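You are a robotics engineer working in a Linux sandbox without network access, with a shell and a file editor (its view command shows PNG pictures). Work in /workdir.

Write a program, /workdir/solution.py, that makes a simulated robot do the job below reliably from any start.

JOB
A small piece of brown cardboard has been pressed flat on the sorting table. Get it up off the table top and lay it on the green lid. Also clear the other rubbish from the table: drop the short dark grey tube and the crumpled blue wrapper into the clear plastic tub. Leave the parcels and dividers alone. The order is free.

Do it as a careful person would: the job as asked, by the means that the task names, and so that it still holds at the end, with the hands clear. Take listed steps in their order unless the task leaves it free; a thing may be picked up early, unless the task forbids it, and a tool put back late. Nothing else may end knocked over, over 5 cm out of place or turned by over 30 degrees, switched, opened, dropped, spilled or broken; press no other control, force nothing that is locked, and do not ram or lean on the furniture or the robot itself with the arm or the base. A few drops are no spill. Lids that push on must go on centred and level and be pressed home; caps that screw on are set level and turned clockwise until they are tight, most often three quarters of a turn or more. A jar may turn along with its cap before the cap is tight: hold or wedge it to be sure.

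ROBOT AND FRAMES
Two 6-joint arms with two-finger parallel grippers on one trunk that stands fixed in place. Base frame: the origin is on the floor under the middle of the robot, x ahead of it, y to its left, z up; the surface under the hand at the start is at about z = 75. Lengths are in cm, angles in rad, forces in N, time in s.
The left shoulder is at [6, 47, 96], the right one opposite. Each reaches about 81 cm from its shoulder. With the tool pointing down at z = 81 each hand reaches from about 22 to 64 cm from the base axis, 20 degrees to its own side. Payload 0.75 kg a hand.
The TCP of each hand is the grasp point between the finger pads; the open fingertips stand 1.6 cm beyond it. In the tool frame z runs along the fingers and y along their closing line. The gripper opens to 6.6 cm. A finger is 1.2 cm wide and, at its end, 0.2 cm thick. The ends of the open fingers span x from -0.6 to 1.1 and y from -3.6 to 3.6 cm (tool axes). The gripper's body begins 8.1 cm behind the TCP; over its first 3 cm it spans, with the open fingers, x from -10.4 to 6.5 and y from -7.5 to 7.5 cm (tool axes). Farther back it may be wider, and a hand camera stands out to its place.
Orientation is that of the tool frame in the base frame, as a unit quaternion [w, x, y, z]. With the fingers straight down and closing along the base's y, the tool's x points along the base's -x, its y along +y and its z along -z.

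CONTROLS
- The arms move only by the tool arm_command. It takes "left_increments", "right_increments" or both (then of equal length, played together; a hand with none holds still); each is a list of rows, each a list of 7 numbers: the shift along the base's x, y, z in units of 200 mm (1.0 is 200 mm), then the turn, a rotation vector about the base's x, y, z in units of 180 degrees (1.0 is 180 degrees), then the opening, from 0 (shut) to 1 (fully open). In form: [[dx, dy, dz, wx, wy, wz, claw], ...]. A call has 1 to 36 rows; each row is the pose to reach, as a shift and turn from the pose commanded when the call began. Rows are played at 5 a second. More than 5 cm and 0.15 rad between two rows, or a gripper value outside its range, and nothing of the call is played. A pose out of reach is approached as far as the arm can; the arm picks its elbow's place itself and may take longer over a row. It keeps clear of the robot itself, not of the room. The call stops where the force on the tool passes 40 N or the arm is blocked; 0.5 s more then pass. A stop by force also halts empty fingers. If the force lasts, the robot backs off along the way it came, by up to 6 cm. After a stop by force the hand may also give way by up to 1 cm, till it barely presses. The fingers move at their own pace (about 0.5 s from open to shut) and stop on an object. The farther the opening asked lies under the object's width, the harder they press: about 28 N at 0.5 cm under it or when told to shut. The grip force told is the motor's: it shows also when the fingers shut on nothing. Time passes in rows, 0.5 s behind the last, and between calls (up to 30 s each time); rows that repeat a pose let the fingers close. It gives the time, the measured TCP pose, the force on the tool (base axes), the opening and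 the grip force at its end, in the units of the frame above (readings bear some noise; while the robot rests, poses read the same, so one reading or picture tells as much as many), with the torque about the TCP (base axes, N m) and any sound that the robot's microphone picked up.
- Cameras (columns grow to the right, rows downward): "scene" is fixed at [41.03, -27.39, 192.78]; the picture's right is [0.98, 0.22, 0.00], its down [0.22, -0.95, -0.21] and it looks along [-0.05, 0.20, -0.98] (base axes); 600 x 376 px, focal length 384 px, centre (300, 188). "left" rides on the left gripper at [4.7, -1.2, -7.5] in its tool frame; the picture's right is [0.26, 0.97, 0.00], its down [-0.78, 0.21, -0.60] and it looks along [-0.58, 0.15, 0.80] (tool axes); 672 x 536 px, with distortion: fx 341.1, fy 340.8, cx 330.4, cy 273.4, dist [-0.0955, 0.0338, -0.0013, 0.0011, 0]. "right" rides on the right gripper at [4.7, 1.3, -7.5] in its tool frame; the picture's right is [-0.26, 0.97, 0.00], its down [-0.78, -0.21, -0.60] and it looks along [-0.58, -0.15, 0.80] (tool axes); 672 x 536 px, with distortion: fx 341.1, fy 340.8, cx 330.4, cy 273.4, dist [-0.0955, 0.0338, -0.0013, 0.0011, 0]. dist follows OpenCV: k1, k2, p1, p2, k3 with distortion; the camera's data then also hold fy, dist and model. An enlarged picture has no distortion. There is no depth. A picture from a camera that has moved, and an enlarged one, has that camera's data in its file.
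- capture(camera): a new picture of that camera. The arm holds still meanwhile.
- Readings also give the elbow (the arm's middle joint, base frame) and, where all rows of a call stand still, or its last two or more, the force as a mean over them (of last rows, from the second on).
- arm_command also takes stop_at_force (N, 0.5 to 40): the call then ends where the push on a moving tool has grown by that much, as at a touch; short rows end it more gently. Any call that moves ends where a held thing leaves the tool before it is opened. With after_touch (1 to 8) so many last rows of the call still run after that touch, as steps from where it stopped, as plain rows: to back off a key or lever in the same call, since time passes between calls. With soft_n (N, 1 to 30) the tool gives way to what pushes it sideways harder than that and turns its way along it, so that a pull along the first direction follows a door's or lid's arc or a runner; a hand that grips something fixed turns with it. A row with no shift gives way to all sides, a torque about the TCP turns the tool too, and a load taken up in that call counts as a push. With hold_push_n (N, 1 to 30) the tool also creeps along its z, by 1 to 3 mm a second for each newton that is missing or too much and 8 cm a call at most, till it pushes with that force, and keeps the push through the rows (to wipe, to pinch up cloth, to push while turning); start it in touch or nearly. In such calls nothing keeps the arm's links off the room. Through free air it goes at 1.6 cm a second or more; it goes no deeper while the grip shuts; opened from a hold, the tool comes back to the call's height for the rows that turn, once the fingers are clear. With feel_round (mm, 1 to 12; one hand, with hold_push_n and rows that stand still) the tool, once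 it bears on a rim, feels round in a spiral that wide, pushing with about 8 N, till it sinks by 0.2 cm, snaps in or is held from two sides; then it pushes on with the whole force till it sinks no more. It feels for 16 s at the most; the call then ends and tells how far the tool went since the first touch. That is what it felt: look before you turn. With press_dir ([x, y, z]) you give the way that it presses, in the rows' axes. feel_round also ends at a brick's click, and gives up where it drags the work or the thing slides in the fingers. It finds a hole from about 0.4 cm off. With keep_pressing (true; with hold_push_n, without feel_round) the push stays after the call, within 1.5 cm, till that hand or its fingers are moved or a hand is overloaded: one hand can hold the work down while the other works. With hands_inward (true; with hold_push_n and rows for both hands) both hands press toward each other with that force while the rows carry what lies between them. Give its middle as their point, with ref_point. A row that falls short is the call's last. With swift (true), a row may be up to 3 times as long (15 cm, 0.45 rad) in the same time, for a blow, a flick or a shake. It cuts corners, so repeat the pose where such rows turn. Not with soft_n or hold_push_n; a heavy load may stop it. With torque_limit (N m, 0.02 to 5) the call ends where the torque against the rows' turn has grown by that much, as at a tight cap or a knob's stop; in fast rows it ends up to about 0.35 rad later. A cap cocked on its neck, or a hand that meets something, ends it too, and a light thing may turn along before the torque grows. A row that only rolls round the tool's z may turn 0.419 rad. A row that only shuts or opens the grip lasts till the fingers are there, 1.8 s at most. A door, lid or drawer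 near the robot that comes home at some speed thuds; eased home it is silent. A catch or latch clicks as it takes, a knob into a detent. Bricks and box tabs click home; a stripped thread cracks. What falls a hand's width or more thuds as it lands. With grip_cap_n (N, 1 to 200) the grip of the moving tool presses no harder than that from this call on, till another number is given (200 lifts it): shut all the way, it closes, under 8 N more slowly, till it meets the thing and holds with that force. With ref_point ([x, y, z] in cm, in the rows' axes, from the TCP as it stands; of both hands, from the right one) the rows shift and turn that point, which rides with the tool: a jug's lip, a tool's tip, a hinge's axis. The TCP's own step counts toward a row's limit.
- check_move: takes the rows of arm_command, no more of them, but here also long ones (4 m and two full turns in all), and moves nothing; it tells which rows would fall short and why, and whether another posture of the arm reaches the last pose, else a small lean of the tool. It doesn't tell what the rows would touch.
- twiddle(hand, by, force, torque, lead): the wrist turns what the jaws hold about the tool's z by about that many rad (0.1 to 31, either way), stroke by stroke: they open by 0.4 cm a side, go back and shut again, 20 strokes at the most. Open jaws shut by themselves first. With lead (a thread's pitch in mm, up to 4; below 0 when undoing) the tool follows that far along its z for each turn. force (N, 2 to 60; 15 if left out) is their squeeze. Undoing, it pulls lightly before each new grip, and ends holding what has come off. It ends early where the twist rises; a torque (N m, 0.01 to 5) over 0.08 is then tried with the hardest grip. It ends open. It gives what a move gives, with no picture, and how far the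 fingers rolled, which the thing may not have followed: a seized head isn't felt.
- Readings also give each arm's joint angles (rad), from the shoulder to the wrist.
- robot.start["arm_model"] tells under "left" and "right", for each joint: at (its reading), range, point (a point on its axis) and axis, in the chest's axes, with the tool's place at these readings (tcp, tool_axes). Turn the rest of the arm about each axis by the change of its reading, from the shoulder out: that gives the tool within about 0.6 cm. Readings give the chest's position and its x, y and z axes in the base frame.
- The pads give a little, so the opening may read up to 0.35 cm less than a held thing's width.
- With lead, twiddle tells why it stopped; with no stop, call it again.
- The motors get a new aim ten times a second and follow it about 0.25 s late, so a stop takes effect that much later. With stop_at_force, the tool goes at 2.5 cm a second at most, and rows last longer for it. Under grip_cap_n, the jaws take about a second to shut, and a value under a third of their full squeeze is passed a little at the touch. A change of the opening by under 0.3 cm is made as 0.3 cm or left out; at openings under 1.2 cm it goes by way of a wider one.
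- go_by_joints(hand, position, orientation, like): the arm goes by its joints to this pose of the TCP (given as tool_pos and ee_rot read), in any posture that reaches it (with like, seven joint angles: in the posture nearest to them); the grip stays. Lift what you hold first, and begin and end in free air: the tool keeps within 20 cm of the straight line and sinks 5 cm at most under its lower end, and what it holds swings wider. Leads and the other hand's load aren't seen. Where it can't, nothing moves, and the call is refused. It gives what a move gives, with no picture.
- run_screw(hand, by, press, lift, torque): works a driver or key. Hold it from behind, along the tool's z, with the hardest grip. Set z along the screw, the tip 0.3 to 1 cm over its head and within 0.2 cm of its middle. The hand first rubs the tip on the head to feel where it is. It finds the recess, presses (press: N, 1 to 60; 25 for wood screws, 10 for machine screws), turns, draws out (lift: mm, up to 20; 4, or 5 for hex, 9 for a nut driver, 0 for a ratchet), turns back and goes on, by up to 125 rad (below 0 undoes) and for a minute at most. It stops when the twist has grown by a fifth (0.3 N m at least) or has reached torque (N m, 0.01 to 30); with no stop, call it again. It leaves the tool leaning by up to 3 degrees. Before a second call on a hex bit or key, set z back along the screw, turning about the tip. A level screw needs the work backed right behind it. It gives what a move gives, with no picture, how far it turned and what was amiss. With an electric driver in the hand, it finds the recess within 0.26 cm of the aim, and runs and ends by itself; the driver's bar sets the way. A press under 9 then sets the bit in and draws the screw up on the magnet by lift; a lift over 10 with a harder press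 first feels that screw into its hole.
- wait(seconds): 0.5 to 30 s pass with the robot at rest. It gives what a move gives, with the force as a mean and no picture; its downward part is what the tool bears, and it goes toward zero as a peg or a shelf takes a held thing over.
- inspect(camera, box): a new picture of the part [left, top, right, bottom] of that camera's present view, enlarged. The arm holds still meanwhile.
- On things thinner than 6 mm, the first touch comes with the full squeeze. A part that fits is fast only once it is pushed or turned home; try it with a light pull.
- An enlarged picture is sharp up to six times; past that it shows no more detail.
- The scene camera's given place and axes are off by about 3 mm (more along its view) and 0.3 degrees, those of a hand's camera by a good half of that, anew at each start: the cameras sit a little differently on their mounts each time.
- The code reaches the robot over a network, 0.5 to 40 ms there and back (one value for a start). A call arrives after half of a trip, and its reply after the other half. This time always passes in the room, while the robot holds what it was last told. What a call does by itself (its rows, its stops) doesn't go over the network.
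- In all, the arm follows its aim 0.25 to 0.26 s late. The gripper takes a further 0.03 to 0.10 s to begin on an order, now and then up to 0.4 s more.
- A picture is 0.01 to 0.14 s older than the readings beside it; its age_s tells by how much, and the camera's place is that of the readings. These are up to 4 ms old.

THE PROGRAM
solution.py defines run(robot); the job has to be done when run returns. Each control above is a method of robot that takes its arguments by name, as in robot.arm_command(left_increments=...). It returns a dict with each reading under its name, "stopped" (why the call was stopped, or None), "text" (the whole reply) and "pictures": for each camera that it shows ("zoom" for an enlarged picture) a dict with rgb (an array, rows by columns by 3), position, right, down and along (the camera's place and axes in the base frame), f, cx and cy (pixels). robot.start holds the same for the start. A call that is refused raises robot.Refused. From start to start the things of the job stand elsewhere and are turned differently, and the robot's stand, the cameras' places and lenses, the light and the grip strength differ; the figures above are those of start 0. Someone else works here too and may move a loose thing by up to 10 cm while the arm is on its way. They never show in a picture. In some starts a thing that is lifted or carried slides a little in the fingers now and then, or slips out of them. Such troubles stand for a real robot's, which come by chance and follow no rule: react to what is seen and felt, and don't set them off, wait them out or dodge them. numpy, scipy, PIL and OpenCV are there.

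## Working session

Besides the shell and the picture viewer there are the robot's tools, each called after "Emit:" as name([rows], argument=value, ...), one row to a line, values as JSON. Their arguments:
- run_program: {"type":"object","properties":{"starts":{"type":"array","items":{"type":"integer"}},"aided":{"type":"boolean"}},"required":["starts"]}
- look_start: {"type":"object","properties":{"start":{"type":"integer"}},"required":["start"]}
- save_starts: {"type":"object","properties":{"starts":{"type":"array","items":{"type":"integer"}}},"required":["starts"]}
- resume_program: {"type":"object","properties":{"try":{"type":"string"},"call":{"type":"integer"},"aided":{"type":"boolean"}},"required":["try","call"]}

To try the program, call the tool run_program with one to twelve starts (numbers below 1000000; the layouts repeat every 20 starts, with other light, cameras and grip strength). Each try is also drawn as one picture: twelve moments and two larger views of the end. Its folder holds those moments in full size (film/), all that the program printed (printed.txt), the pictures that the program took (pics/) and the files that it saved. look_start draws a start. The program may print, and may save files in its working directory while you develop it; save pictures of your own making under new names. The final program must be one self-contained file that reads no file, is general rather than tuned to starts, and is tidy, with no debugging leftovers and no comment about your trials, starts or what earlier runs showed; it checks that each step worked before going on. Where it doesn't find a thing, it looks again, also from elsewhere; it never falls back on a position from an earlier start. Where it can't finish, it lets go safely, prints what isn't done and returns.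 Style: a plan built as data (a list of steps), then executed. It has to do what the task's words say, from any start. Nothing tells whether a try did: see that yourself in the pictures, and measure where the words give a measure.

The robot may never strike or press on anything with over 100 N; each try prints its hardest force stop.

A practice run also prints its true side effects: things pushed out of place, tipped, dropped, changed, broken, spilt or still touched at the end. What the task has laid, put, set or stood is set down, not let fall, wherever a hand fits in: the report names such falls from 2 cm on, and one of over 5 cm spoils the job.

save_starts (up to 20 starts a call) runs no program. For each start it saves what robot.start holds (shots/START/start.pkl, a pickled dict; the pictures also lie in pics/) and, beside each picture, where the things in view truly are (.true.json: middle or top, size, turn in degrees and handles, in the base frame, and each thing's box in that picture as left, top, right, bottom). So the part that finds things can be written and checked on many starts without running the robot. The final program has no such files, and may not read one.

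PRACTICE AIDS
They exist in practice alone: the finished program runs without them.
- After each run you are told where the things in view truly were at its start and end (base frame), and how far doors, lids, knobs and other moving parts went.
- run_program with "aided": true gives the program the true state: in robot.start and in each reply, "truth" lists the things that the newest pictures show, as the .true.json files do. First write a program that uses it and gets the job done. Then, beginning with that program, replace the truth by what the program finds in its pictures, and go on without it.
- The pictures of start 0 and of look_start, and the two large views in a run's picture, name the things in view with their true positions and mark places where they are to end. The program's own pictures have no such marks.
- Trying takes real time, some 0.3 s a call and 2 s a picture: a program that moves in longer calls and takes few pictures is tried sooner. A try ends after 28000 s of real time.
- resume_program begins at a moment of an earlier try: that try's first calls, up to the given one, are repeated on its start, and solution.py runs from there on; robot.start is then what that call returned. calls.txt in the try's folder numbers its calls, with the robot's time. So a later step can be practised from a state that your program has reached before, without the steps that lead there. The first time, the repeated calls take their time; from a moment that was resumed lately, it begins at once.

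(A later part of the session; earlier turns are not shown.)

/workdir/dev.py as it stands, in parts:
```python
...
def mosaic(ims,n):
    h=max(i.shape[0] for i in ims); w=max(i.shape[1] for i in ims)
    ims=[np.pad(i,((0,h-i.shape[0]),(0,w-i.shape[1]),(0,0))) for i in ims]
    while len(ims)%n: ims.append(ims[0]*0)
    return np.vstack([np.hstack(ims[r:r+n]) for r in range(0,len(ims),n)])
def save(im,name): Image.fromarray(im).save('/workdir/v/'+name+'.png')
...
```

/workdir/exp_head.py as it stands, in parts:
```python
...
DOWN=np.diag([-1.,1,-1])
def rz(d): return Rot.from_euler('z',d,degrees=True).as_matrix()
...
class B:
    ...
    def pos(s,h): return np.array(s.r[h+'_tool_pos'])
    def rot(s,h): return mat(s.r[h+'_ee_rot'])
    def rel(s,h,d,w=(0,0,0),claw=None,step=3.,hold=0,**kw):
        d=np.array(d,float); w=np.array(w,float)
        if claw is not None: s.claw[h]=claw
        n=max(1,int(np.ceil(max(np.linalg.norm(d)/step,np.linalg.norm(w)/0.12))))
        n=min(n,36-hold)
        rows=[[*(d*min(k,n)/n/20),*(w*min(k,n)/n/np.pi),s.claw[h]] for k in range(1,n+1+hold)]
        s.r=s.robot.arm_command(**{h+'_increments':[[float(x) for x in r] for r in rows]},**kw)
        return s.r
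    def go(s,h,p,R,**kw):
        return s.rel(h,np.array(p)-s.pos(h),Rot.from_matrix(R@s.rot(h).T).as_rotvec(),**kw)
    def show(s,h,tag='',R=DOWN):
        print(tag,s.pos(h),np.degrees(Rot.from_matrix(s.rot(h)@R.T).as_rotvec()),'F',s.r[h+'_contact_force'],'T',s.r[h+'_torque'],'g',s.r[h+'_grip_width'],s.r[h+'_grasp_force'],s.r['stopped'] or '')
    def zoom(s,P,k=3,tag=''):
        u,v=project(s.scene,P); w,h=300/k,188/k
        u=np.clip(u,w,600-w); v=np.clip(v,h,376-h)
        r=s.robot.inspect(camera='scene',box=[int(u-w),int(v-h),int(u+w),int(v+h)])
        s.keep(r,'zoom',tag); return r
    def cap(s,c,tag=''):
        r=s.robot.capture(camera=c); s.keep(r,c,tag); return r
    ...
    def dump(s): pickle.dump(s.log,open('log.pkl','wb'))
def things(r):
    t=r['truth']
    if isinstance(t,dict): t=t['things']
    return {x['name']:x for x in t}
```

View /workdir/v/a.png

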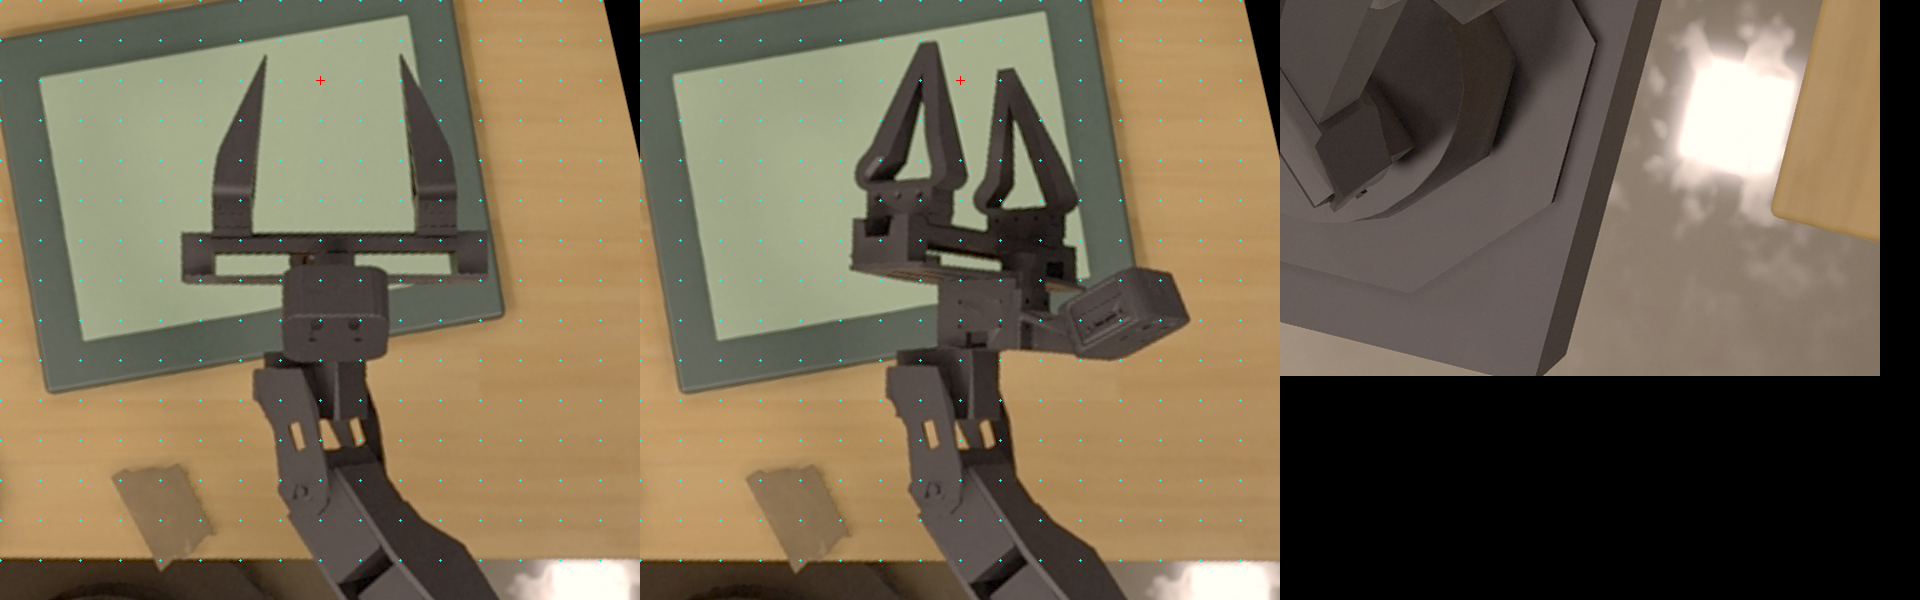

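```bash
cd /workdir; cat exp_head.py - > solution.py <<'E'
def run(robot):
    b=B(robot); h='right'
    T=things(robot.start); c=np.array(T['cardboard scrap']['centre']); yaw=(T['cardboard scrap']['yaw']+90)%180-90
    b.go('left',[30,45,105],DOWN)
    b.go(h,[22,-65,108],rz(-60)@DOWN); b.show(h,'park')
    b.cap('scene','ref')
    b.zoom(c+[10,0,0],2.5,'ref')
    b.zoom(c,6,'ref')
    R=rz(yaw)@DOWN
    b.go(h,[35,-35,100],R)
    for z in (92,85,80):
        b.go(h,[c[0],c[1],z],R); b.go(h,[c[0],c[1],z],R); b.show(h,'z',R); b.cap(h,f'z{z}')
    for k in range(16):
        p=b.pos(h)
        b.rel(h,[c[0]-p[0],c[1]-p[1],-0.3]); b.show(h,f'down{k}',R)
        if k in (8,12,15): b.cap(h,f'd{k}')
    b.rel(h,[0,0,0],claw=0,hold=8,grip_cap_n=3); b.show(h,'shut',R); b.cap(h,'shut')
    for k in range(8):
        b.rel(h,[0,0,0.5]); b.show(h,f'up{k}',R)
    b.cap(h,'up')
    l=np.array(T['storage bin lid']['centre'])
    b.go(h,[c[0],c[1],80.5],R);b.show(h,'',R)
    b.go(h,[l[0]-3,l[1]-3,80.5],R,step=1.5);b.show(h,'',R);b.cap(h,'lid')
    for k in range(8):
        b.rel(h,[0,0,-0.4]); b.show(h,f'down{k}',R)
    b.cap(h,'lid')
    b.rel(h,[0,0,0],claw=1,hold=3); b.show(h,'open',R)
    b.rel(h,[0,0,10]);b.cap(h,'end')
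    b.dump()
E
```

```text
(no output)
```

Emit:
run_program(starts=[0,3], aided=true)

```text
start 0: the program ran to its end; ended at 51 s after 60 calls; force stops 1, the hardest at 40 N; side effects: none; picture: runs/004_start0/film.png
truly, at the start (base frame, cm): cardboard scrap middle [30.1, -14.2, 75.2], turned -157.0 degrees; storage bin lid middle [55.2, -20.3, 75.8], turned -170.0 degrees; spent roll core middle [43.0, 27.0, 75.8], turned -60.0 degrees; plastic tub middle [61.0, 18.4, 81.2], turned 109.0 degrees; crumpled wrapper middle [31.0, 2.1, 77.2], turned -169.0 degrees
truly, at the end (base frame, cm): cardboard scrap middle [53.0, -22.6, 76.9], turned -163.0 degrees; storage bin lid middle [55.2, -20.3, 75.8], turned -170.0 degrees; spent roll core middle [43.0, 27.0, 75.8], turned -60.0 degrees; plastic tub middle [61.0, 18.4, 81.2], turned 109.0 degrees; crumpled wrapper middle [31.0, 2.1, 77.2], turned -169.0 degrees
 row 1 (right hand): the force on the tool passed its limit at 40 N (the readings are from after the stop); the commanded pose is now the measured one
down13 [ 30.09 -14.29  76.7 ] [-0.54  0.36  1.71] F [-0.5, -3.0, 9.3] T [-0.27, 0.38, 0.25] g 6.53 0.0 
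down14 [ 30.08 -14.27  76.7 ] [-0.41  0.27  1.71] F [-3.0, -7.2, 14.9] T [-0.18, 0.51, 0.25] g 6.49 0.1 
down15 [ 30.09 -14.25  76.69] [-0.41  0.27  1.82] F [-4.6, -10.0, 19.6] T [-0.09, 0.65, 0.29] g 6.46 0.1 
shut [ 29.85 -13.67  76.66] [0.34 0.07 1.82] F [-9.2, -8.6, 12.6] T [0.58, 0.04, 0.12] g 4.96 3.5 
up0 [ 29.84 -13.68  76.67] [0.22 0.05 1.71] F [-6.9, -6.1, 2.3] T [0.48, -0.15, 0.0] g 4.97 3.6 
up1 [ 29.84 -13.93  76.69] [-0.45  0.49  1.37] F [-4.4, -5.0, 0.6] T [0.47, -0.14, -0.02] g 4.97 3.6 
up2 [ 29.8  -14.17  76.72] [-0.97  0.74  1.24] F [-2.3, -3.3, -5.0] T [0.38, -0.17, -0.03] g 4.97 3.7 
up3 [ 29.72 -14.39  76.75] [-1.53  1.21  1.24] F [-0.4, 0.4, -9.8] T [0.37, -0.18, -0.05] g 4.97 3.0 
up4 [ 29.64 -14.48  77.08] [-1.8   1.39  1.24] F [-1.4, -1.3, -9.0] T [0.43, -0.19, -0.07] g 4.97 3.1 
up5 [ 29.66 -14.48  77.57] [-1.8   1.39  1.24] F [-2.2, -1.6, -9.4] T [0.35, -0.22, -0.06] g 4.97 3.1 
up6 [ 29.65 -14.45  78.04] [-1.82  1.5   1.24] F [-2.2, -2.9, -9.6] T [0.35, -0.22, -0.06] g 4.97 3.6 
up7 [ 29.7  -14.44  78.57] [-1.8   1.39  1.24] F [-0.8, -0.3, -10.6] T [0.38, -0.19, -0.06] g 4.97 3.6 
 [ 30.16 -13.98  80.57] [ 0.05 -0.22  0.18] F [-0.6, 0.8, -9.3] T [0.3, -0.32, 0.08] g 4.97 3.4 
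 [ 52.3  -22.91  81.6 ] [ 1.71 -0.94 -0.16] F [-20.2, -10.2, 2.6] T [0.08, -0.38, 0.0] g 4.93 2.5 
down0 [ 52.31 -22.95  81.29] [ 1.53 -0.62 -0.16] F [-15.9, -7.5, 4.0] T [-0.26, 0.33, 0.06] g 4.93 1.9 
down1 [ 52.37 -22.94  80.9 ] [ 1.53 -0.62 -0.16] F [-12.2, -5.7, 3.5] T [-0.27, 0.32, 0.01] g 4.93 2.7 
down2 [ 52.5  -22.87  80.66] [ 1.71 -0.94 -0.16] F [-6.3, -2.5, 4.5] T [-0.28, 0.33, 0.01] g 4.93 2.4 
down3 [ 52.54 -22.86  80.37] [ 1.73 -1.05 -0.16] F [-5.4, -1.8, 6.0] T [-0.25, 0.31, 0.02] g 4.93 2.0 
down4 [ 52.62 -22.81  80.07] [ 1.87 -1.14 -0.16] F [-0.1, 0.5, 5.7] T [-0.29, 0.35, 0.04] g 4.93 2.5 
down5 [ 52.58 -22.84  79.65] [ 1.85 -1.03 -0.16] F [-4.0, -1.4, 4.3] T [-0.27, 0.35, 0.04] g 4.93 2.8 
down6 [ 52.69 -22.77  79.36] [ 1.89 -1.25 -0.16] F [4.2, 3.0, 5.4] T [-0.23, 0.3, 0.04] g 4.93 2.7 
down7 [ 52.69 -22.78  78.95] [ 1.89 -1.25 -0.16] F [3.5, 1.7, 4.5] T [-0.27, 0.34, 0.08] g 4.93 2.3 
open [ 52.68 -22.77  78.89] [ 1.89 -1.25 -0.16] F [-1.8, -0.5, -0.6] T [-0.06, -0.1, 0.04] g 6.6 0.0

start 3: the program ran to its end; ended at 56 s after 60 calls; force stops 1, the hardest at 40 N; side effects: none; picture: runs/004_start3/film.png
truly, at the start (base frame, cm): cardboard scrap middle [34.1, -21.4, 75.2], turned -173.0 degrees; storage bin lid middle [62.2, -26.3, 75.8], turned -65.0 degrees; spent roll core middle [38.0, 22.0, 75.8], turned -60.0 degrees; plastic tub middle [58.0, 6.4, 81.2], turned -113.0 degrees; crumpled wrapper middle [25.7, 9.4, 77.2], turned 123.0 degrees
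truly, at the end (base frame, cm): cardboard scrap middle [59.9, -28.6, 76.9], turned -178.0 degrees; storage bin lid middle [62.2, -26.3, 75.8], turned -65.0 degrees; spent roll core middle [38.0, 22.0, 75.8], turned -60.0 degrees; plastic tub middle [58.0, 6.4, 81.2], turned -113.0 degrees; crumpled wrapper middle [25.7, 9.4, 77.2], turned 123.0 degrees
): the force on the tool passed its limit at 40 N (the readings are from after the stop); the commanded pose is now the measured one
down13 [ 33.97 -21.53  76.65] [-0.51  0.89 -0.93] F [-6.1, -5.2, 6.9] T [-0.16, -0.16, -0.06] g 6.6 0.1 
down14 [ 34.   -21.52  76.65] [-0.51  0.89 -1.04] F [-16.0, -15.3, 16.2] T [-0.33, -0.26, -0.22] g 6.6 0.1 
down15 [ 34.08 -21.47  76.64] [-0.64  1.11 -1.73] F [-20.4, -19.1, 25.1] T [-0.52, -0.41, -0.38] g 6.6 0.2 
shut [ 34.16 -21.8   76.62] [-1.34  1.3  -2.53] F [-10.3, -11.4, 27.6] T [-1.55, 0.39, -0.43] g 5.97 6.0 
up0 [ 34.11 -21.7   76.63] [-1.12  1.42 -2.07] F [-14.7, -14.3, 15.7] T [-0.4, -0.49, -0.36] g 6.14 4.9 
up1 [ 34.07 -21.72  76.63] [-1.24  1.53 -1.38] F [-10.9, -11.4, 4.6] T [-0.03, -0.41, -0.11] g 6.11 2.2 
up2 [ 34.06 -21.47  76.73] [-1.24  1.42 -0.92] F [-2.9, -4.5, -0.5] T [0.11, -0.04, -0.02] g 4.92 5.9 
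up3 [ 34.07 -21.41  76.88] [-1.01  1.54 -1.04] F [3.6, 3.7, -3.9] T [0.25, -0.39, 0.05] g 4.92 3.7 
up4 [ 34.05 -21.44  77.36] [-1.01  1.54 -1.04] F [2.7, 2.8, -9.0] T [0.27, -0.36, 0.03] g 4.92 3.5 
up5 [ 34.04 -21.42  77.84] [-1.13  1.54 -1.03] F [3.2, 1.8, -9.3] T [0.24, -0.38, 0.05] g 4.92 3.3 
up6 [ 33.95 -21.49  78.29] [-1.26  1.76 -0.92] F [-0.7, -0.2, -9.7] T [0.27, -0.33, 0.02] g 4.92 4.6 
up7 [ 33.92 -21.5   78.75] [-1.26  1.76 -0.92] F [-2.9, -1.2, -9.7] T [0.28, -0.33, 0.0] g 4.92 3.5 
 [ 34.39 -21.12  80.57] [ 0.11  0.12 -0.  ] F [5.1, 4.9, -8.1] T [0.25, -0.36, 0.05] g 4.92 3.4 
 [ 59.1  -28.94  81.27] [ 0.86 -0.87  0.22] F [-25.9, -7.9, 0.6] T [0.07, -0.37, -0.06] g 4.92 4.2 
down0 [ 59.07 -28.96  80.93] [ 0.72 -0.53  0.22] F [-20.8, -7.0, 3.1] T [-0.14, 0.15, 0.01] g 4.92 4.2 
down1 [ 59.11 -28.97  80.57] [ 0.72 -0.53  0.22] F [-16.0, -4.4, 2.7] T [-0.22, 0.41, -0.04] g 4.92 3.8 
down2 [ 59.17 -28.96  80.16] [ 0.84 -0.64  0.22] F [-15.7, -4.9, 4.2] T [-0.18, 0.46, 0.0] g 4.92 3.5 
down3 [ 59.3  -28.9   79.94] [ 0.86 -0.87  0.22] F [0.1, 0.2, 4.3] T [-0.17, 0.41, -0.02] g 4.92 3.5 
down4 [ 59.31 -28.93  79.56] [ 0.85 -0.75  0.22] F [-4.4, -1.3, 4.5] T [-0.18, 0.41, -0.03] g 4.92 3.8 
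down5 [ 59.34 -28.92  79.15] [ 0.86 -0.87  0.22] F [-2.7, -0.2, 4.0] T [-0.21, 0.42, -0.04] g 4.92 3.5 
down6 [ 59.46 -28.9   78.94] [ 0.99 -1.2   0.22] F [5.8, 3.0, 5.7] T [-0.18, 0.46, -0.04] g 4.92 3.9 
down7 [ 59.45 -28.89  78.57] [ 0.99 -1.2   0.22] F [7.2, 2.1, 5.8] T [-0.2, 0.42, 0.02] g 4.92 3.6 
open [ 59.45 -28.89  78.57] [ 0.99 -1.2   0.22] F [-9.6, -2.9, -2.0] T [0.08, -0.42, -0.01] g 6.6 0.2
```

```bash
cd /workdir; head -20 runs/004_start0/printed.txt | cut -c1-120; head -20 runs/004_start3/printed.txt | cut -c1-120; python3 -c "
from dev import *
L=pickle.load(open('runs/004_start0/log.pkl','rb'))
ims=[]
for l in L:
    if l['tag'] in('d12',): continue
    im=l['pic']['rgb']; im=(255*(im/255.)**0.7).astype(np.uint8); im=cv2.resize(im,None,fx=0.66,fy=0.66,interpolation=cv2.INTER_AREA)
    cv2.putText(im,l['tag'],(5,20),0,0.7,(255,255,255),2); ims.append(im)
    print(l['tag'],[(t['centre'],t['yaw'],t['tilt'],t['size']) for t in l['truth'] if t['name']=='cardboard scrap'])
save(mosaic(ims[:12],4),'a')
"
```

```text
park [ 21.46 -64.68 108.34] [  0.72   0.   -59.59] F [-6.9, 8.5, -8.3] T [0.27, 0.31, 0.01] g 6.6 0.1 
z [ 30.24 -14.05  91.92] [-0.31 -0.18  0.43] F [-9.8, -11.5, -1.0] T [-0.33, 0.11, 0.07] g 6.6 0.0 
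z [ 30.18 -14.22  84.94] [ 0.36 -0.04 -0.16] F [2.8, 3.2, 7.1] T [-0.37, 0.2, 0.04] g 6.6 0.0 
z [ 30.   -14.31  79.82] [-0.29  0.29 -0.04] F [-0.9, -1.4, 5.5] T [-0.32, 0.31, -0.06] g 6.6 0.1 
down0 [ 29.95 -14.37  79.44] [-0.54  0.36 -0.04] F [-3.9, -4.7, 5.0] T [-0.29, 0.31, -0.07] g 6.6 0.1 
down1 [ 29.93 -14.4   78.94] [-0.92  0.51 -0.04] F [-8.8, -12.0, 4.8] T [-0.33, 0.32, -0.09] g 6.6 0.1 
down2 [ 30.08 -14.25  78.61] [-0.95  0.63 -0.04] F [-8.5, -11.1, 4.9] T [-0.3, 0.31, -0.09] g 6.6 0.0 
down3 [ 30.13 -14.13  78.3 ] [-0.95  0.63 -0.04] F [-9.4, -11.5, 5.9] T [-0.29, 0.32, -0.05] g 6.6 0.1 
down4 [ 30.18 -14.07  78.17] [-0.65  0.33 -0.16] F [-6.7, -7.3, 4.9] T [-0.27, 0.28, -0.07] g 6.6 0.0 
down5 [ 30.25 -13.97  77.97] [-0.41  0.27 -0.16] F [-1.0, -1.3, 5.8] T [-0.27, 0.31, -0.08] g 6.6 0.1 
down6 [ 30.28 -13.97  77.82] [-0.11 -0.02 -0.04] F [1.9, 4.5, 6.5] T [-0.28, 0.33, -0.09] g 6.6 0.0 
down7 [ 30.07 -14.27  77.49] [-0.14  0.09 -0.04] F [2.8, 3.9, 5.5] T [-0.29, 0.31, -0.08] g 6.6 0.0 
down8 [ 30.   -14.37  77.12] [-0.27  0.18 -0.04] F [-0.4, -1.9, 6.0] T [-0.32, 0.29, -0.06] g 6.6 0.0 
down9 [ 29.97 -14.36  76.7 ] [-0.41  0.27 -0.16] F [-2.3, -2.9, 6.1] T [-0.26, 0.35, -0.05] g 6.6 0.0 
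down10 [ 29.98 -14.32  76.69] [-0.41  0.27  0.07] F [-11.4, -17.0, 14.5] T [0.44, 0.12, 0.1] g 6.54 0.0 
down11 [ 30.03 -14.29  76.69] [-0.41  0.27  0.65] F [-15.4, -21.5, 21.2] T [0.83, 0.09, 0.25] g 6.47 0.1 
down12 [ 30.09 -14.29  76.7 ] [-0.52  0.25  1.71] F [4.6, 4.4, 5.1] T [0.3, 0.12, 0.25] g 6.52 0.0 stopped in row 1 (rig
down13 [ 30.09 -14.29  76.7 ] [-0.54  0.36  1.71] F [-0.5, -3.0, 9.3] T [-0.27, 0.38, 0.25] g 6.53 0.0 
down14 [ 30.08 -14.27  76.7 ] [-0.41  0.27  1.71] F [-3.0, -7.2, 14.9] T [-0.18, 0.51, 0.25] g 6.49 0.1 
down15 [ 30.09 -14.25  76.69] [-0.41  0.27  1.82] F [-4.6, -10.0, 19.6] T [-0.09, 0.65, 0.29] g 6.46 0.1 
park [ 21.66 -64.59 108.18] [  0.72   0.   -59.74] F [-5.6, 7.7, -6.3] T [0.33, 0.33, -0.04] g 6.6 0.1 
z [ 34.32 -21.19  91.94] [ 0.14 -0.34  0.22] F [-2.4, -3.3, 1.4] T [-0.37, 0.29, 0.02] g 6.6 0.0 
z [ 34.07 -21.39  84.96] [ 0.01 -0.11 -0.12] F [3.3, 2.6, 6.9] T [-0.39, 0.31, 0.1] g 6.6 0.0 
z [ 33.96 -21.46  79.83] [-0.13  0.22  0.22] F [-4.5, -3.8, 2.7] T [0.28, -0.31, -0.04] g 6.6 0.1 
down0 [ 33.85 -21.5   79.44] [-0.26  0.56  0.34] F [-6.3, -2.8, 4.6] T [-0.35, 0.27, 0.04] g 6.6 0.1 
down1 [ 33.91 -21.61  79.05] [-0.51  0.89  0.34] F [-10.0, -8.0, 5.1] T [-0.36, 0.31, 0.0] g 6.6 0.1 
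down2 [ 34.18 -21.36  78.79] [-0.4   0.89  0.34] F [-9.1, -8.5, 5.2] T [-0.36, 0.28, 0.03] g 6.6 0.1 
down3 [ 34.27 -21.29  78.57] [-0.27  0.67  0.34] F [-5.8, -6.0, 4.4] T [-0.35, 0.3, 0.06] g 6.6 0.1 
down4 [ 34.42 -21.18  78.38] [0.09 0.35 0.22] F [1.9, 1.7, 5.4] T [-0.34, 0.28, 0.1] g 6.6 0.0 
down5 [ 34.22 -21.37  78.1 ] [0.1  0.24 0.22] F [4.6, 2.7, 5.0] T [-0.32, 0.29, 0.07] g 6.6 0.0 
down6 [ 34.12 -21.45  77.86] [0.21 0.24 0.22] F [2.9, 3.3, 6.3] T [-0.36, 0.28, 0.14] g 6.6 0.0 
down7 [ 34.05 -21.47  77.52] [0.09 0.35 0.34] F [2.3, 0.8, 5.5] T [-0.34, 0.29, 0.09] g 6.6 0.1 
down8 [ 34.02 -21.48  77.23] [-0.02  0.34  0.34] F [1.7, -0.1, 5.3] T [-0.3, 0.29, 0.12] g 6.6 0.0 
down9 [ 33.92 -21.51  76.82] [-0.15  0.56  0.34] F [-3.3, -4.5, 5.9] T [-0.35, 0.31, 0.1] g 6.6 0.0 
down10 [ 33.9  -21.52  76.64] [-0.27  0.67  0.11] F [-12.6, -12.4, 11.5] T [-0.15, -0.11, -0.16] g 6.6 0.2 
down11 [ 33.95 -21.51  76.63] [-0.51  0.77 -0.46] F [-18.5, -17.2, 21.9] T [-0.39, -0.35, -0.29] g 6.6 0.3 
down12 [ 33.97 -21.54  76.64] [-0.63  0.88 -0.81] F [1.8, 2.3, 4.1] T [-0.33, -0.15, -0.01] g 6.6 0.0 stopped in row 1 (
down13 [ 33.97 -21.53  76.65] [-0.51  0.89 -0.93] F [-6.1, -5.2, 6.9] T [-0.16, -0.16, -0.06] g 6.6 0.1 
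down14 [ 34.   -21.52  76.65] [-0.51  0.89 -1.04] F [-16.0, -15.3, 16.2] T [-0.33, -0.26, -0.22] g 6.6 0.1 
down15 [ 34.08 -21.47  76.64] [-0.64  1.11 -1.73] F [-20.4, -19.1, 25.1] T [-0.52, -0.41, -0.38] g 6.6 0.2 
ref [([30.1, -14.2, 75.2], -157.0, 0, [8.0, 5.6, 0.4])]
ref [([30.1, -14.2, 75.2], -157.0, 0, [8.0, 5.6, 0.4])]
ref [([30.1, -14.2, 75.2], -157.0, 0, [8.0, 5.6, 0.4])]
z92 [([30.1, -14.2, 75.2], -157.0, 0, [8.0, 5.6, 0.4])]
z85 [([30.1, -14.2, 75.2], -157.0, 0, [8.0, 5.6, 0.4])]
z80 [([30.1, -14.2, 75.2], -157.0, 0, [8.0, 5.6, 0.4])]
d8 [([30.1, -14.2, 75.2], -157.0, 0, [8.0, 5.6, 0.4])]
d15 [([30.1, -14.2, 75.2], -157.0, 0, [8.0, 5.6, 0.4])]
shut [([30.0, -13.8, 75.2], -158.0, 0, [8.0, 5.6, 0.4])]
up [([29.8, -14.6, 77.1], -159.0, 2, [8.0, 5.6, 0.4])]
lid [([52.7, -22.8, 80.1], -163.0, 3, [8.0, 5.6, 0.4])]
lid [([53.0, -22.6, 77.5], -163.0, 4, [8.0, 5.6, 0.4])]
end [([53.0, -22.6, 76.9], -163.0, 0, [8.0, 5.6, 0.4])]
```

View /workdir/v/a.png

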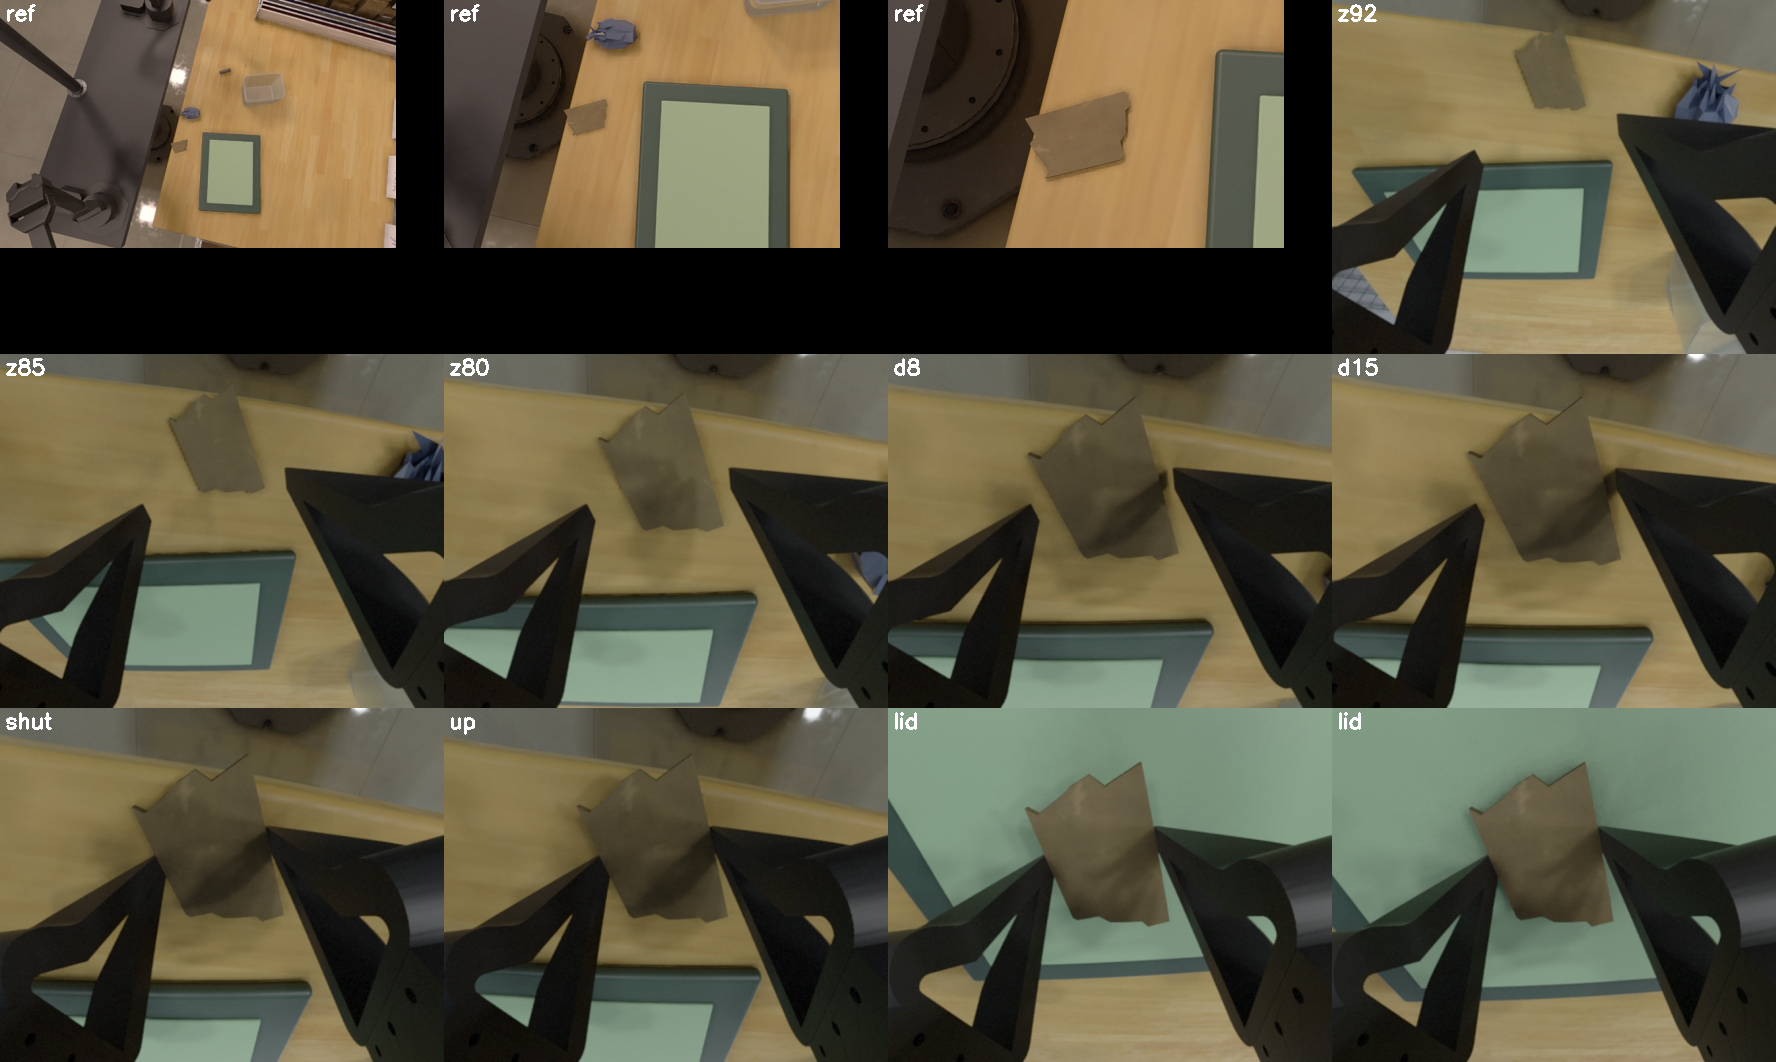

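```bash
cd /workdir; cat exp_head.py - > solution.py <<'E'
def run(robot):
    b=B(robot); h='right'
    T=things(robot.start); c=np.array(T['cardboard scrap']['centre']); yaw=(T['cardboard scrap']['yaw']+90)%180-90
    R=rz(yaw)@DOWN
    for z in (92,80):
        b.go(h,[c[0],c[1],z],R); b.go(h,[c[0],c[1],z],R)
    for k in range(16):
        p=b.pos(h)
        b.rel(h,[0.5*(c[0]-p[0]),0.5*(c[1]-p[1]),-0.3])
        if b.r[h+'_contact_force'][2]>10: break
    b.show(h,f'down{k}',R)
    b.rel(h,[0,0,0.2],claw=0,hold=8,grip_cap_n=3); b.show(h,'shut',R)
    b.rel(h,[0,0,3.0],step=0.5); b.show(h,'up',R)
    for f in (3,5,8,12,20,30,200):
        r=b.rel(h,[0,0,0],claw=0,hold=12,grip_cap_n=f); b.show(h,f'f{f}',R); print([k for k in r if 'sound' in k]); r=b.cap(h,f'f{f}'); print(things(r)['cardboard scrap'])
    b.rel(h,[0,0,-2.0],step=0.5); b.show(h,'down',R)
    b.rel(h,[0,0,0],claw=1,hold=3); b.show(h,'open',R)
    b.rel(h,[0,0,15]);b.cap(h,'end')
    for yaw in (0,45,90,-90):
        for x in (26,25,24,23,22,21,20):
            R2=rz(yaw)@DOWN
            w=Rot.from_matrix(R2@b.rot(h).T).as_rotvec()/np.pi
            rows=[[*map(float,(np.array([x,-14,z])-b.pos(h))/20),*map(float,w),1] for z in (95,82,80,79,78,77,76.6,76)]
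            t=robot.check_move(right_increments=rows)['text']
            print(yaw,x,t[:230])
            if 'every' not in t[:10]: break
    b.dump()
E
```

```text
(no output)
```

Emit:
run_program(starts=[0], aided=true)

```text
start 0: the program ran to its end; ended at 45 s after 54 calls; force stops 0; side effects: none; picture: runs/005_start0/film.png
truly, at the start (base frame, cm): cardboard scrap middle [30.1, -14.2, 75.2], turned -157.0 degrees; storage bin lid middle [55.2, -20.3, 75.8], turned -170.0 degrees; spent roll core middle [43.0, 27.0, 75.8], turned -60.0 degrees; plastic tub middle [61.0, 18.4, 81.2], turned 109.0 degrees; crumpled wrapper middle [31.0, 2.1, 77.2], turned -169.0 degrees
truly, at the end (base frame, cm): cardboard scrap middle [31.7, -19.0, 75.2], turned -152.0 degrees; storage bin lid middle [55.2, -20.3, 75.8], turned -170.0 degrees; spent roll core middle [43.0, 27.0, 75.8], turned -60.0 degrees; plastic tub middle [61.0, 18.4, 81.2], turned 109.0 degrees; crumpled wrapper middle [31.0, 2.1, 77.2], turned -169.0 degrees
.44  0.76 -0.51] F [3.2, 5.4, -6.4] T [0.07, 0.02, 0.0] g 0.0 22.0 
[]
{'name': 'cardboard scrap', 'centre': [31.7, -19.0, 75.2], 'size': [8.0, 5.6, 0.4], 'yaw': -152.0, 'tilt': 0, 'foot_top_z': [75.0, 75.4]}
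f20 [ 29.69 -14.81  78.36] [-1.44  0.76 -0.51] F [4.2, 5.5, -5.3] T [0.04, 0.05, -0.03] g 0.0 22.0 
[]
{'name': 'cardboard scrap', 'centre': [31.7, -19.0, 75.2], 'size': [8.0, 5.6, 0.4], 'yaw': -152.0, 'tilt': 0, 'foot_top_z': [75.0, 75.4]}
f30 [ 29.71 -14.79  78.4 ] [-1.33  0.78 -0.51] F [3.9, 4.9, -5.9] T [0.06, -0.01, -0.02] g 0.0 22.0 
[]
{'name': 'cardboard scrap', 'centre': [31.7, -19.0, 75.2], 'size': [8.0, 5.6, 0.4], 'yaw': -152.0, 'tilt': 0, 'foot_top_z': [75.0, 75.4]}
f200 [ 29.72 -14.78  78.45] [-1.31  0.67 -0.51] F [3.6, 5.3, -5.3] T [0.03, 0.03, -0.04] g 0.0 22.4 
[]
{'name': 'cardboard scrap', 'centre': [31.7, -19.0, 75.2], 'size': [8.0, 5.6, 0.4], 'yaw': -152.0, 'tilt': 0, 'foot_top_z': [75.0, 75.4]}
down [ 30.07 -14.31  77.79] [ 0.05 -0.22 -0.51] F [1.4, 1.9, 5.9] T [-0.28, 0.28, -0.01] g 0.0 21.4 
open [ 30.09 -14.32  77.75] [ 0.07 -0.34 -0.74] F [4.6, 5.6, -0.1] T [-0.33, 0.16, 0.03] g 6.6 0.1 
0 26 every row is in reach
0 25 every row is in reach
0 24 every row is in reach
0 23 every row is in reach
0 22 every row is in reach
0 21 every row is in reach
0 20 right hand would fall short: row 6, 7, 8 (row 6: the arm would meet the robot's body; short by 0.7 cm and 0.0 rad; no clear posture reaches the last pose from here; it does with the tool turned by [-0.192, 0.192, 0.0] rad about th
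45 26 every row is in reach
45 25 every row is in reach
45 24 every row is in reach
45 23 right hand would fall short: row 6, 7, 8 (row 6: the arm would meet the robot's body; short by 0.9 cm and 0.0 rad; no clear posture reaches the last pose from here; it does with the tool turned by [-0.192, 0.192, 0.0] rad about th
90 26 every row is in reach
90 25 every row is in reach
90 24 every row is in reach
90 23 right hand would fall short: row 5, 6, 7, 8 (row 5: the arm would meet the robot's body; short by 0.4 cm and 0.0 rad; no clear posture reaches the last pose from here; it does with the tool turned by [-0.192, 0.192, 0.017] rad abo
-90 26 every row is in reach
-90 25 every row is in reach
-90 24 every row is in reach
-90 23 right hand would fall short: row 5, 6, 7, 8 (row 5: the arm would meet the robot's body; short by 0.7 cm and 0.0 rad; no clear posture reaches the last pose from here; it does with the tool turned by [0.0, 0.262, -0.017] rad about
```

```bash
cd /workdir; head -16 runs/005_start0/printed.txt | cut -c1-150; tail -1 runs/005_start0/printed.txt; python3 -c "
from dev import *
L=pickle.load(open('runs/005_start0/log.pkl','rb'))
ims=[]
for l in L:
    im=l['pic']['rgb']; im=(255*(im/255.)**0.7).astype(np.uint8); im=cv2.resize(im,None,fx=0.5,fy=0.5,interpolation=cv2.INTER_AREA)
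    cv2.putText(im,l['tag'],(5,20),0,0.7,(255,255,255),2); ims.append(im)
save(mosaic(ims[:4]+ims[-1:],5),'a')
"
```

```text
down10 [ 30.06 -14.22  76.98] [ 0.18 -0.31 -0.4 ] F [-0.9, -2.6, 14.6] T [-0.72, 0.26, -0.07] g 6.6 0.0 
shut [ 30.38 -14.49  77.  ] [ 0.07 -0.34 -0.4 ] F [0.8, -1.5, 13.9] T [-0.78, 0.11, 0.05] g 5.04 1.7 
up [ 29.61 -14.96  78.  ] [-1.73  1.05 -0.51] F [3.7, 4.8, -9.0] T [0.26, -0.11, -0.02] g 2.76 0.0 
f3 [ 29.67 -14.88  78.15] [-1.6   0.96 -0.51] F [4.1, 4.8, -8.0] T [0.08, 0.02, -0.04] g 0.0 21.9 
[]
{'name': 'cardboard scrap', 'centre': [31.7, -19.0, 75.2], 'size': [8.0, 5.6, 0.4], 'yaw': -152.0, 'tilt': 0, 'foot_top_z': [75.0, 75.4]}
f5 [ 29.67 -14.87  78.2 ] [-1.6   0.96 -0.51] F [4.3, 4.6, -7.6] T [0.08, 0.03, -0.01] g 0.0 21.4 
[]
{'name': 'cardboard scrap', 'centre': [31.7, -19.0, 75.2], 'size': [8.0, 5.6, 0.4], 'yaw': -152.0, 'tilt': 0, 'foot_top_z': [75.0, 75.4]}
f8 [ 29.68 -14.84  78.27] [-1.46  0.87 -0.51] F [4.7, 4.1, -7.1] T [0.05, 0.04, -0.02] g 0.0 21.7 
[]
{'name': 'cardboard scrap', 'centre': [31.7, -19.0, 75.2], 'size': [8.0, 5.6, 0.4], 'yaw': -152.0, 'tilt': 0, 'foot_top_z': [75.0, 75.4]}
f12 [ 29.68 -14.82  78.31] [-1.44  0.76 -0.51] F [3.2, 5.4, -6.4] T [0.07, 0.02, 0.0] g 0.0 22.0 
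[]
{'name': 'cardboard scrap', 'centre': [31.7, -19.0, 75.2], 'size': [8.0, 5.6, 0.4], 'yaw': -152.0, 'tilt': 0, 'foot_top_z': [75.0, 75.4]}
f20 [ 29.69 -14.81  78.36] [-1.44  0.76 -0.51] F [4.2, 5.5, -5.3] T [0.04, 0.05, -0.03] g 0.0 22.0 
-90 23 right hand would fall short: row 5, 6, 7, 8 (row 5: the arm would meet the robot's body; short by 0.7 cm and 0.0 rad; no clear posture reaches the last pose from here; it does with the tool turned by [0.0, 0.262, -0.017] rad about
```

View /workdir/v/a.png

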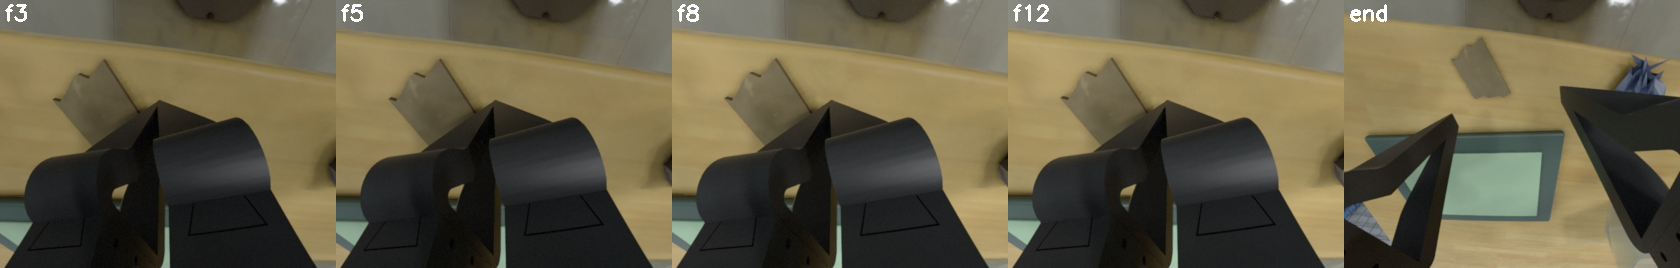

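```bash
cd /workdir; cat exp_head.py - > solution.py <<'E'
def run(robot):
    b=B(robot); h='right'
    T=things(robot.start); c=np.array(T['cardboard scrap']['centre'])+[-0.2,0.45,0]; yaw=(T['cardboard scrap']['yaw']+90)%180-90+3
    R=rz(yaw)@DOWN
    for z in (92,80):
        b.go(h,[c[0],c[1],z],R); b.go(h,[c[0],c[1],z],R)
    for k in range(16):
        p=b.pos(h)
        b.rel(h,[0.5*(c[0]-p[0]),0.5*(c[1]-p[1]),-0.3])
        if b.r[h+'_contact_force'][2]>10: break
    b.show(h,f'down{k}',R)
    b.rel(h,[0,0,0.2],claw=0,hold=8,grip_cap_n=3); b.show(h,'shut',R)
    b.rel(h,[0,0,3.0],step=0.5); b.show(h,'up',R)
    for f in (3,5,8,12,20,200):
        r=b.rel(h,[0,0,0],claw=0,hold=12,grip_cap_n=f); b.show(h,f'f{f}',R); r=b.cap(h,f'f{f}'); print(things(r)['cardboard scrap'])
    b.rel(h,[0,0,-2.0],step=0.5); b.show(h,'down',R)
    b.rel(h,[0,0,0],claw=1,hold=3); b.show(h,'open',R)
    b.rel(h,[0,0,15]);b.cap(h,'end')
    b.dump()
E
```

```text
(no output)
```

Emit:
run_program(starts=[0], aided=true)

```text
start 0: the program ran to its end; ended at 41 s after 33 calls; force stops 0; side effects: none; picture: runs/006_start0/film.png
truly, at the start (base frame, cm): cardboard scrap middle [30.1, -14.2, 75.2], turned -157.0 degrees; storage bin lid middle [55.2, -20.3, 75.8], turned -170.0 degrees; spent roll core middle [43.0, 27.0, 75.8], turned -60.0 degrees; plastic tub middle [61.0, 18.4, 81.2], turned 109.0 degrees; crumpled wrapper middle [31.0, 2.1, 77.2], turned -169.0 degrees
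truly, at the end (base frame, cm): cardboard scrap middle [30.3, -13.6, 75.2], turned -159.0 degrees; storage bin lid middle [55.2, -20.3, 75.8], turned -170.0 degrees; spent roll core middle [43.0, 27.0, 75.8], turned -60.0 degrees; plastic tub middle [61.0, 18.4, 81.2], turned 109.0 degrees; crumpled wrapper middle [31.0, 2.1, 77.2], turned -169.0 degrees
down10 [ 29.92 -13.67  76.72] [-0.64  0.21  0.35] F [-6.6, -10.8, 12.0] T [-0.2, 0.45, 0.17] g 6.55 0.1 
shut [ 29.98 -13.42  76.67] [-0.16  0.2  -0.12] F [-7.5, -7.4, 5.4] T [0.0, -0.03, 0.06] g 4.96 2.0 
up [ 29.67 -14.15  77.84] [-1.95  1.31 -0.23] F [-1.2, -1.0, -9.2] T [0.39, -0.18, -0.04] g 4.96 2.6 
f3 [ 29.73 -14.05  78.01] [-1.79  1.12 -0.23] F [1.2, 2.1, -8.9] T [0.34, -0.17, -0.03] g 4.96 2.6 
{'name': 'cardboard scrap', 'centre': [29.7, -14.3, 76.5], 'size': [8.0, 5.6, 0.4], 'yaw': -159.0, 'tilt': 1, 'foot_top_z': [76.3, 76.8]}
f5 [ 29.79 -14.01  78.09] [-1.76  1.01 -0.1 ] F [1.7, 1.9, -9.2] T [0.33, -0.14, -0.02] g 4.94 5.1 
{'name': 'cardboard scrap', 'centre': [29.7, -14.2, 76.6], 'size': [8.0, 5.6, 0.4], 'yaw': -159.0, 'tilt': 1, 'foot_top_z': [76.4, 76.9]}
f8 [ 29.8  -13.99  78.23] [-1.9   1.09 -0.1 ] F [-1.3, -0.7, -6.7] T [0.28, -0.25, 0.05] g 4.92 8.2 
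{'name': 'cardboard scrap', 'centre': [29.7, -14.2, 76.7], 'size': [8.0, 5.6, 0.4], 'yaw': -159.0, 'tilt': 1, 'foot_top_z': [76.5, 77.0]}
f12 [ 29.86 -13.97  78.3 ] [-1.87  0.98 -0.1 ] F [3.7, 4.2, -6.1] T [-0.1, 0.2, -0.05] g 4.91 11.0 
{'name': 'cardboard scrap', 'centre': [29.8, -14.2, 76.8], 'size': [8.0, 5.6, 0.4], 'yaw': -159.0, 'tilt': 1, 'foot_top_z': [76.5, 77.1]}
f20 [ 29.9  -13.9   78.36] [-1.62  0.92  0.02] F [-1.2, -1.6, -5.2] T [0.2, -0.26, 0.05] g 4.89 17.0 
{'name': 'cardboard scrap', 'centre': [29.8, -14.1, 76.9], 'size': [8.0, 5.6, 0.4], 'yaw': -159.0, 'tilt': 1, 'foot_top_z': [76.6, 77.1]}
f200 [ 29.9  -13.85  78.44] [-1.51  0.94  0.02] F [3.0, 4.2, -5.7] T [0.03, -0.1, 0.02] g 4.87 27.6 
{'name': 'cardboard scrap', 'centre': [29.8, -14.1, 76.9], 'size': [8.0, 5.6, 0.4], 'yaw': -159.0, 'tilt': 1, 'foot_top_z': [76.7, 77.2]}
down [ 30.3  -13.37  77.84] [-0.22 -0.05  0.02] F [1.1, 3.4, 5.0] T [-0.34, 0.21, 0.07] g 4.87 27.1 
open [ 30.3  -13.38  77.82] [-0.11 -0.03  0.02] F [1.8, 4.0, 0.1] T [-0.35, 0.16, 0.02] g 6.57 0.1
```

```bash
cd /workdir; cat exp_head.py - > solution.py <<'E'
def run(robot):
    b=B(robot)
    T=things(robot.start)
    def park(h):
        s=1 if h=='left' else -1
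        b.go(h,[32,s*38,106],DOWN); b.go(h,[24,s*62,106],rz(s*40)@DOWN)
    park('left');park('right')
    b.cap('scene','ref')
    b.zoom([42,-20,75],2.2,'refR'); b.zoom([42,15,75],2.2,'refL')
    for n in T: b.zoom(T[n]['centre'],{'storage bin lid':2,'plastic tub':3}.get(n,5),n)
    for h,n,zs in (('right','cardboard scrap',(98,92,85,80,78.6)),('left','crumpled wrapper',(95,88,83)),('left','spent roll core',(95,88,83))):
        T=things(b.cap('scene','now'))
        c=np.array(T[n]['centre']); yaw=(T[n]['yaw']+(90 if 'core' in n else 0)+90)%180-90
        R=rz(yaw)@DOWN
        s=1 if h=='left' else -1
        b.go(h,[32,s*38,106],DOWN)
        for z in zs:
            b.go(h,[c[0],c[1],z+0.5],R); b.go(h,[c[0],c[1],z],R); r=b.cap(h,f'{n} {z}')
            t=things(r).get(n)
            if t and np.linalg.norm(np.array(t['centre'])-c)>0.5:
                print('moved',n,z,c,t['centre'],t['yaw'],b.r['clock']); c=np.array(t['centre'])
        b.go(h,[c[0],c[1],100],R)
        park(h)
    b.dump()
E
```

```text
(no output)
```

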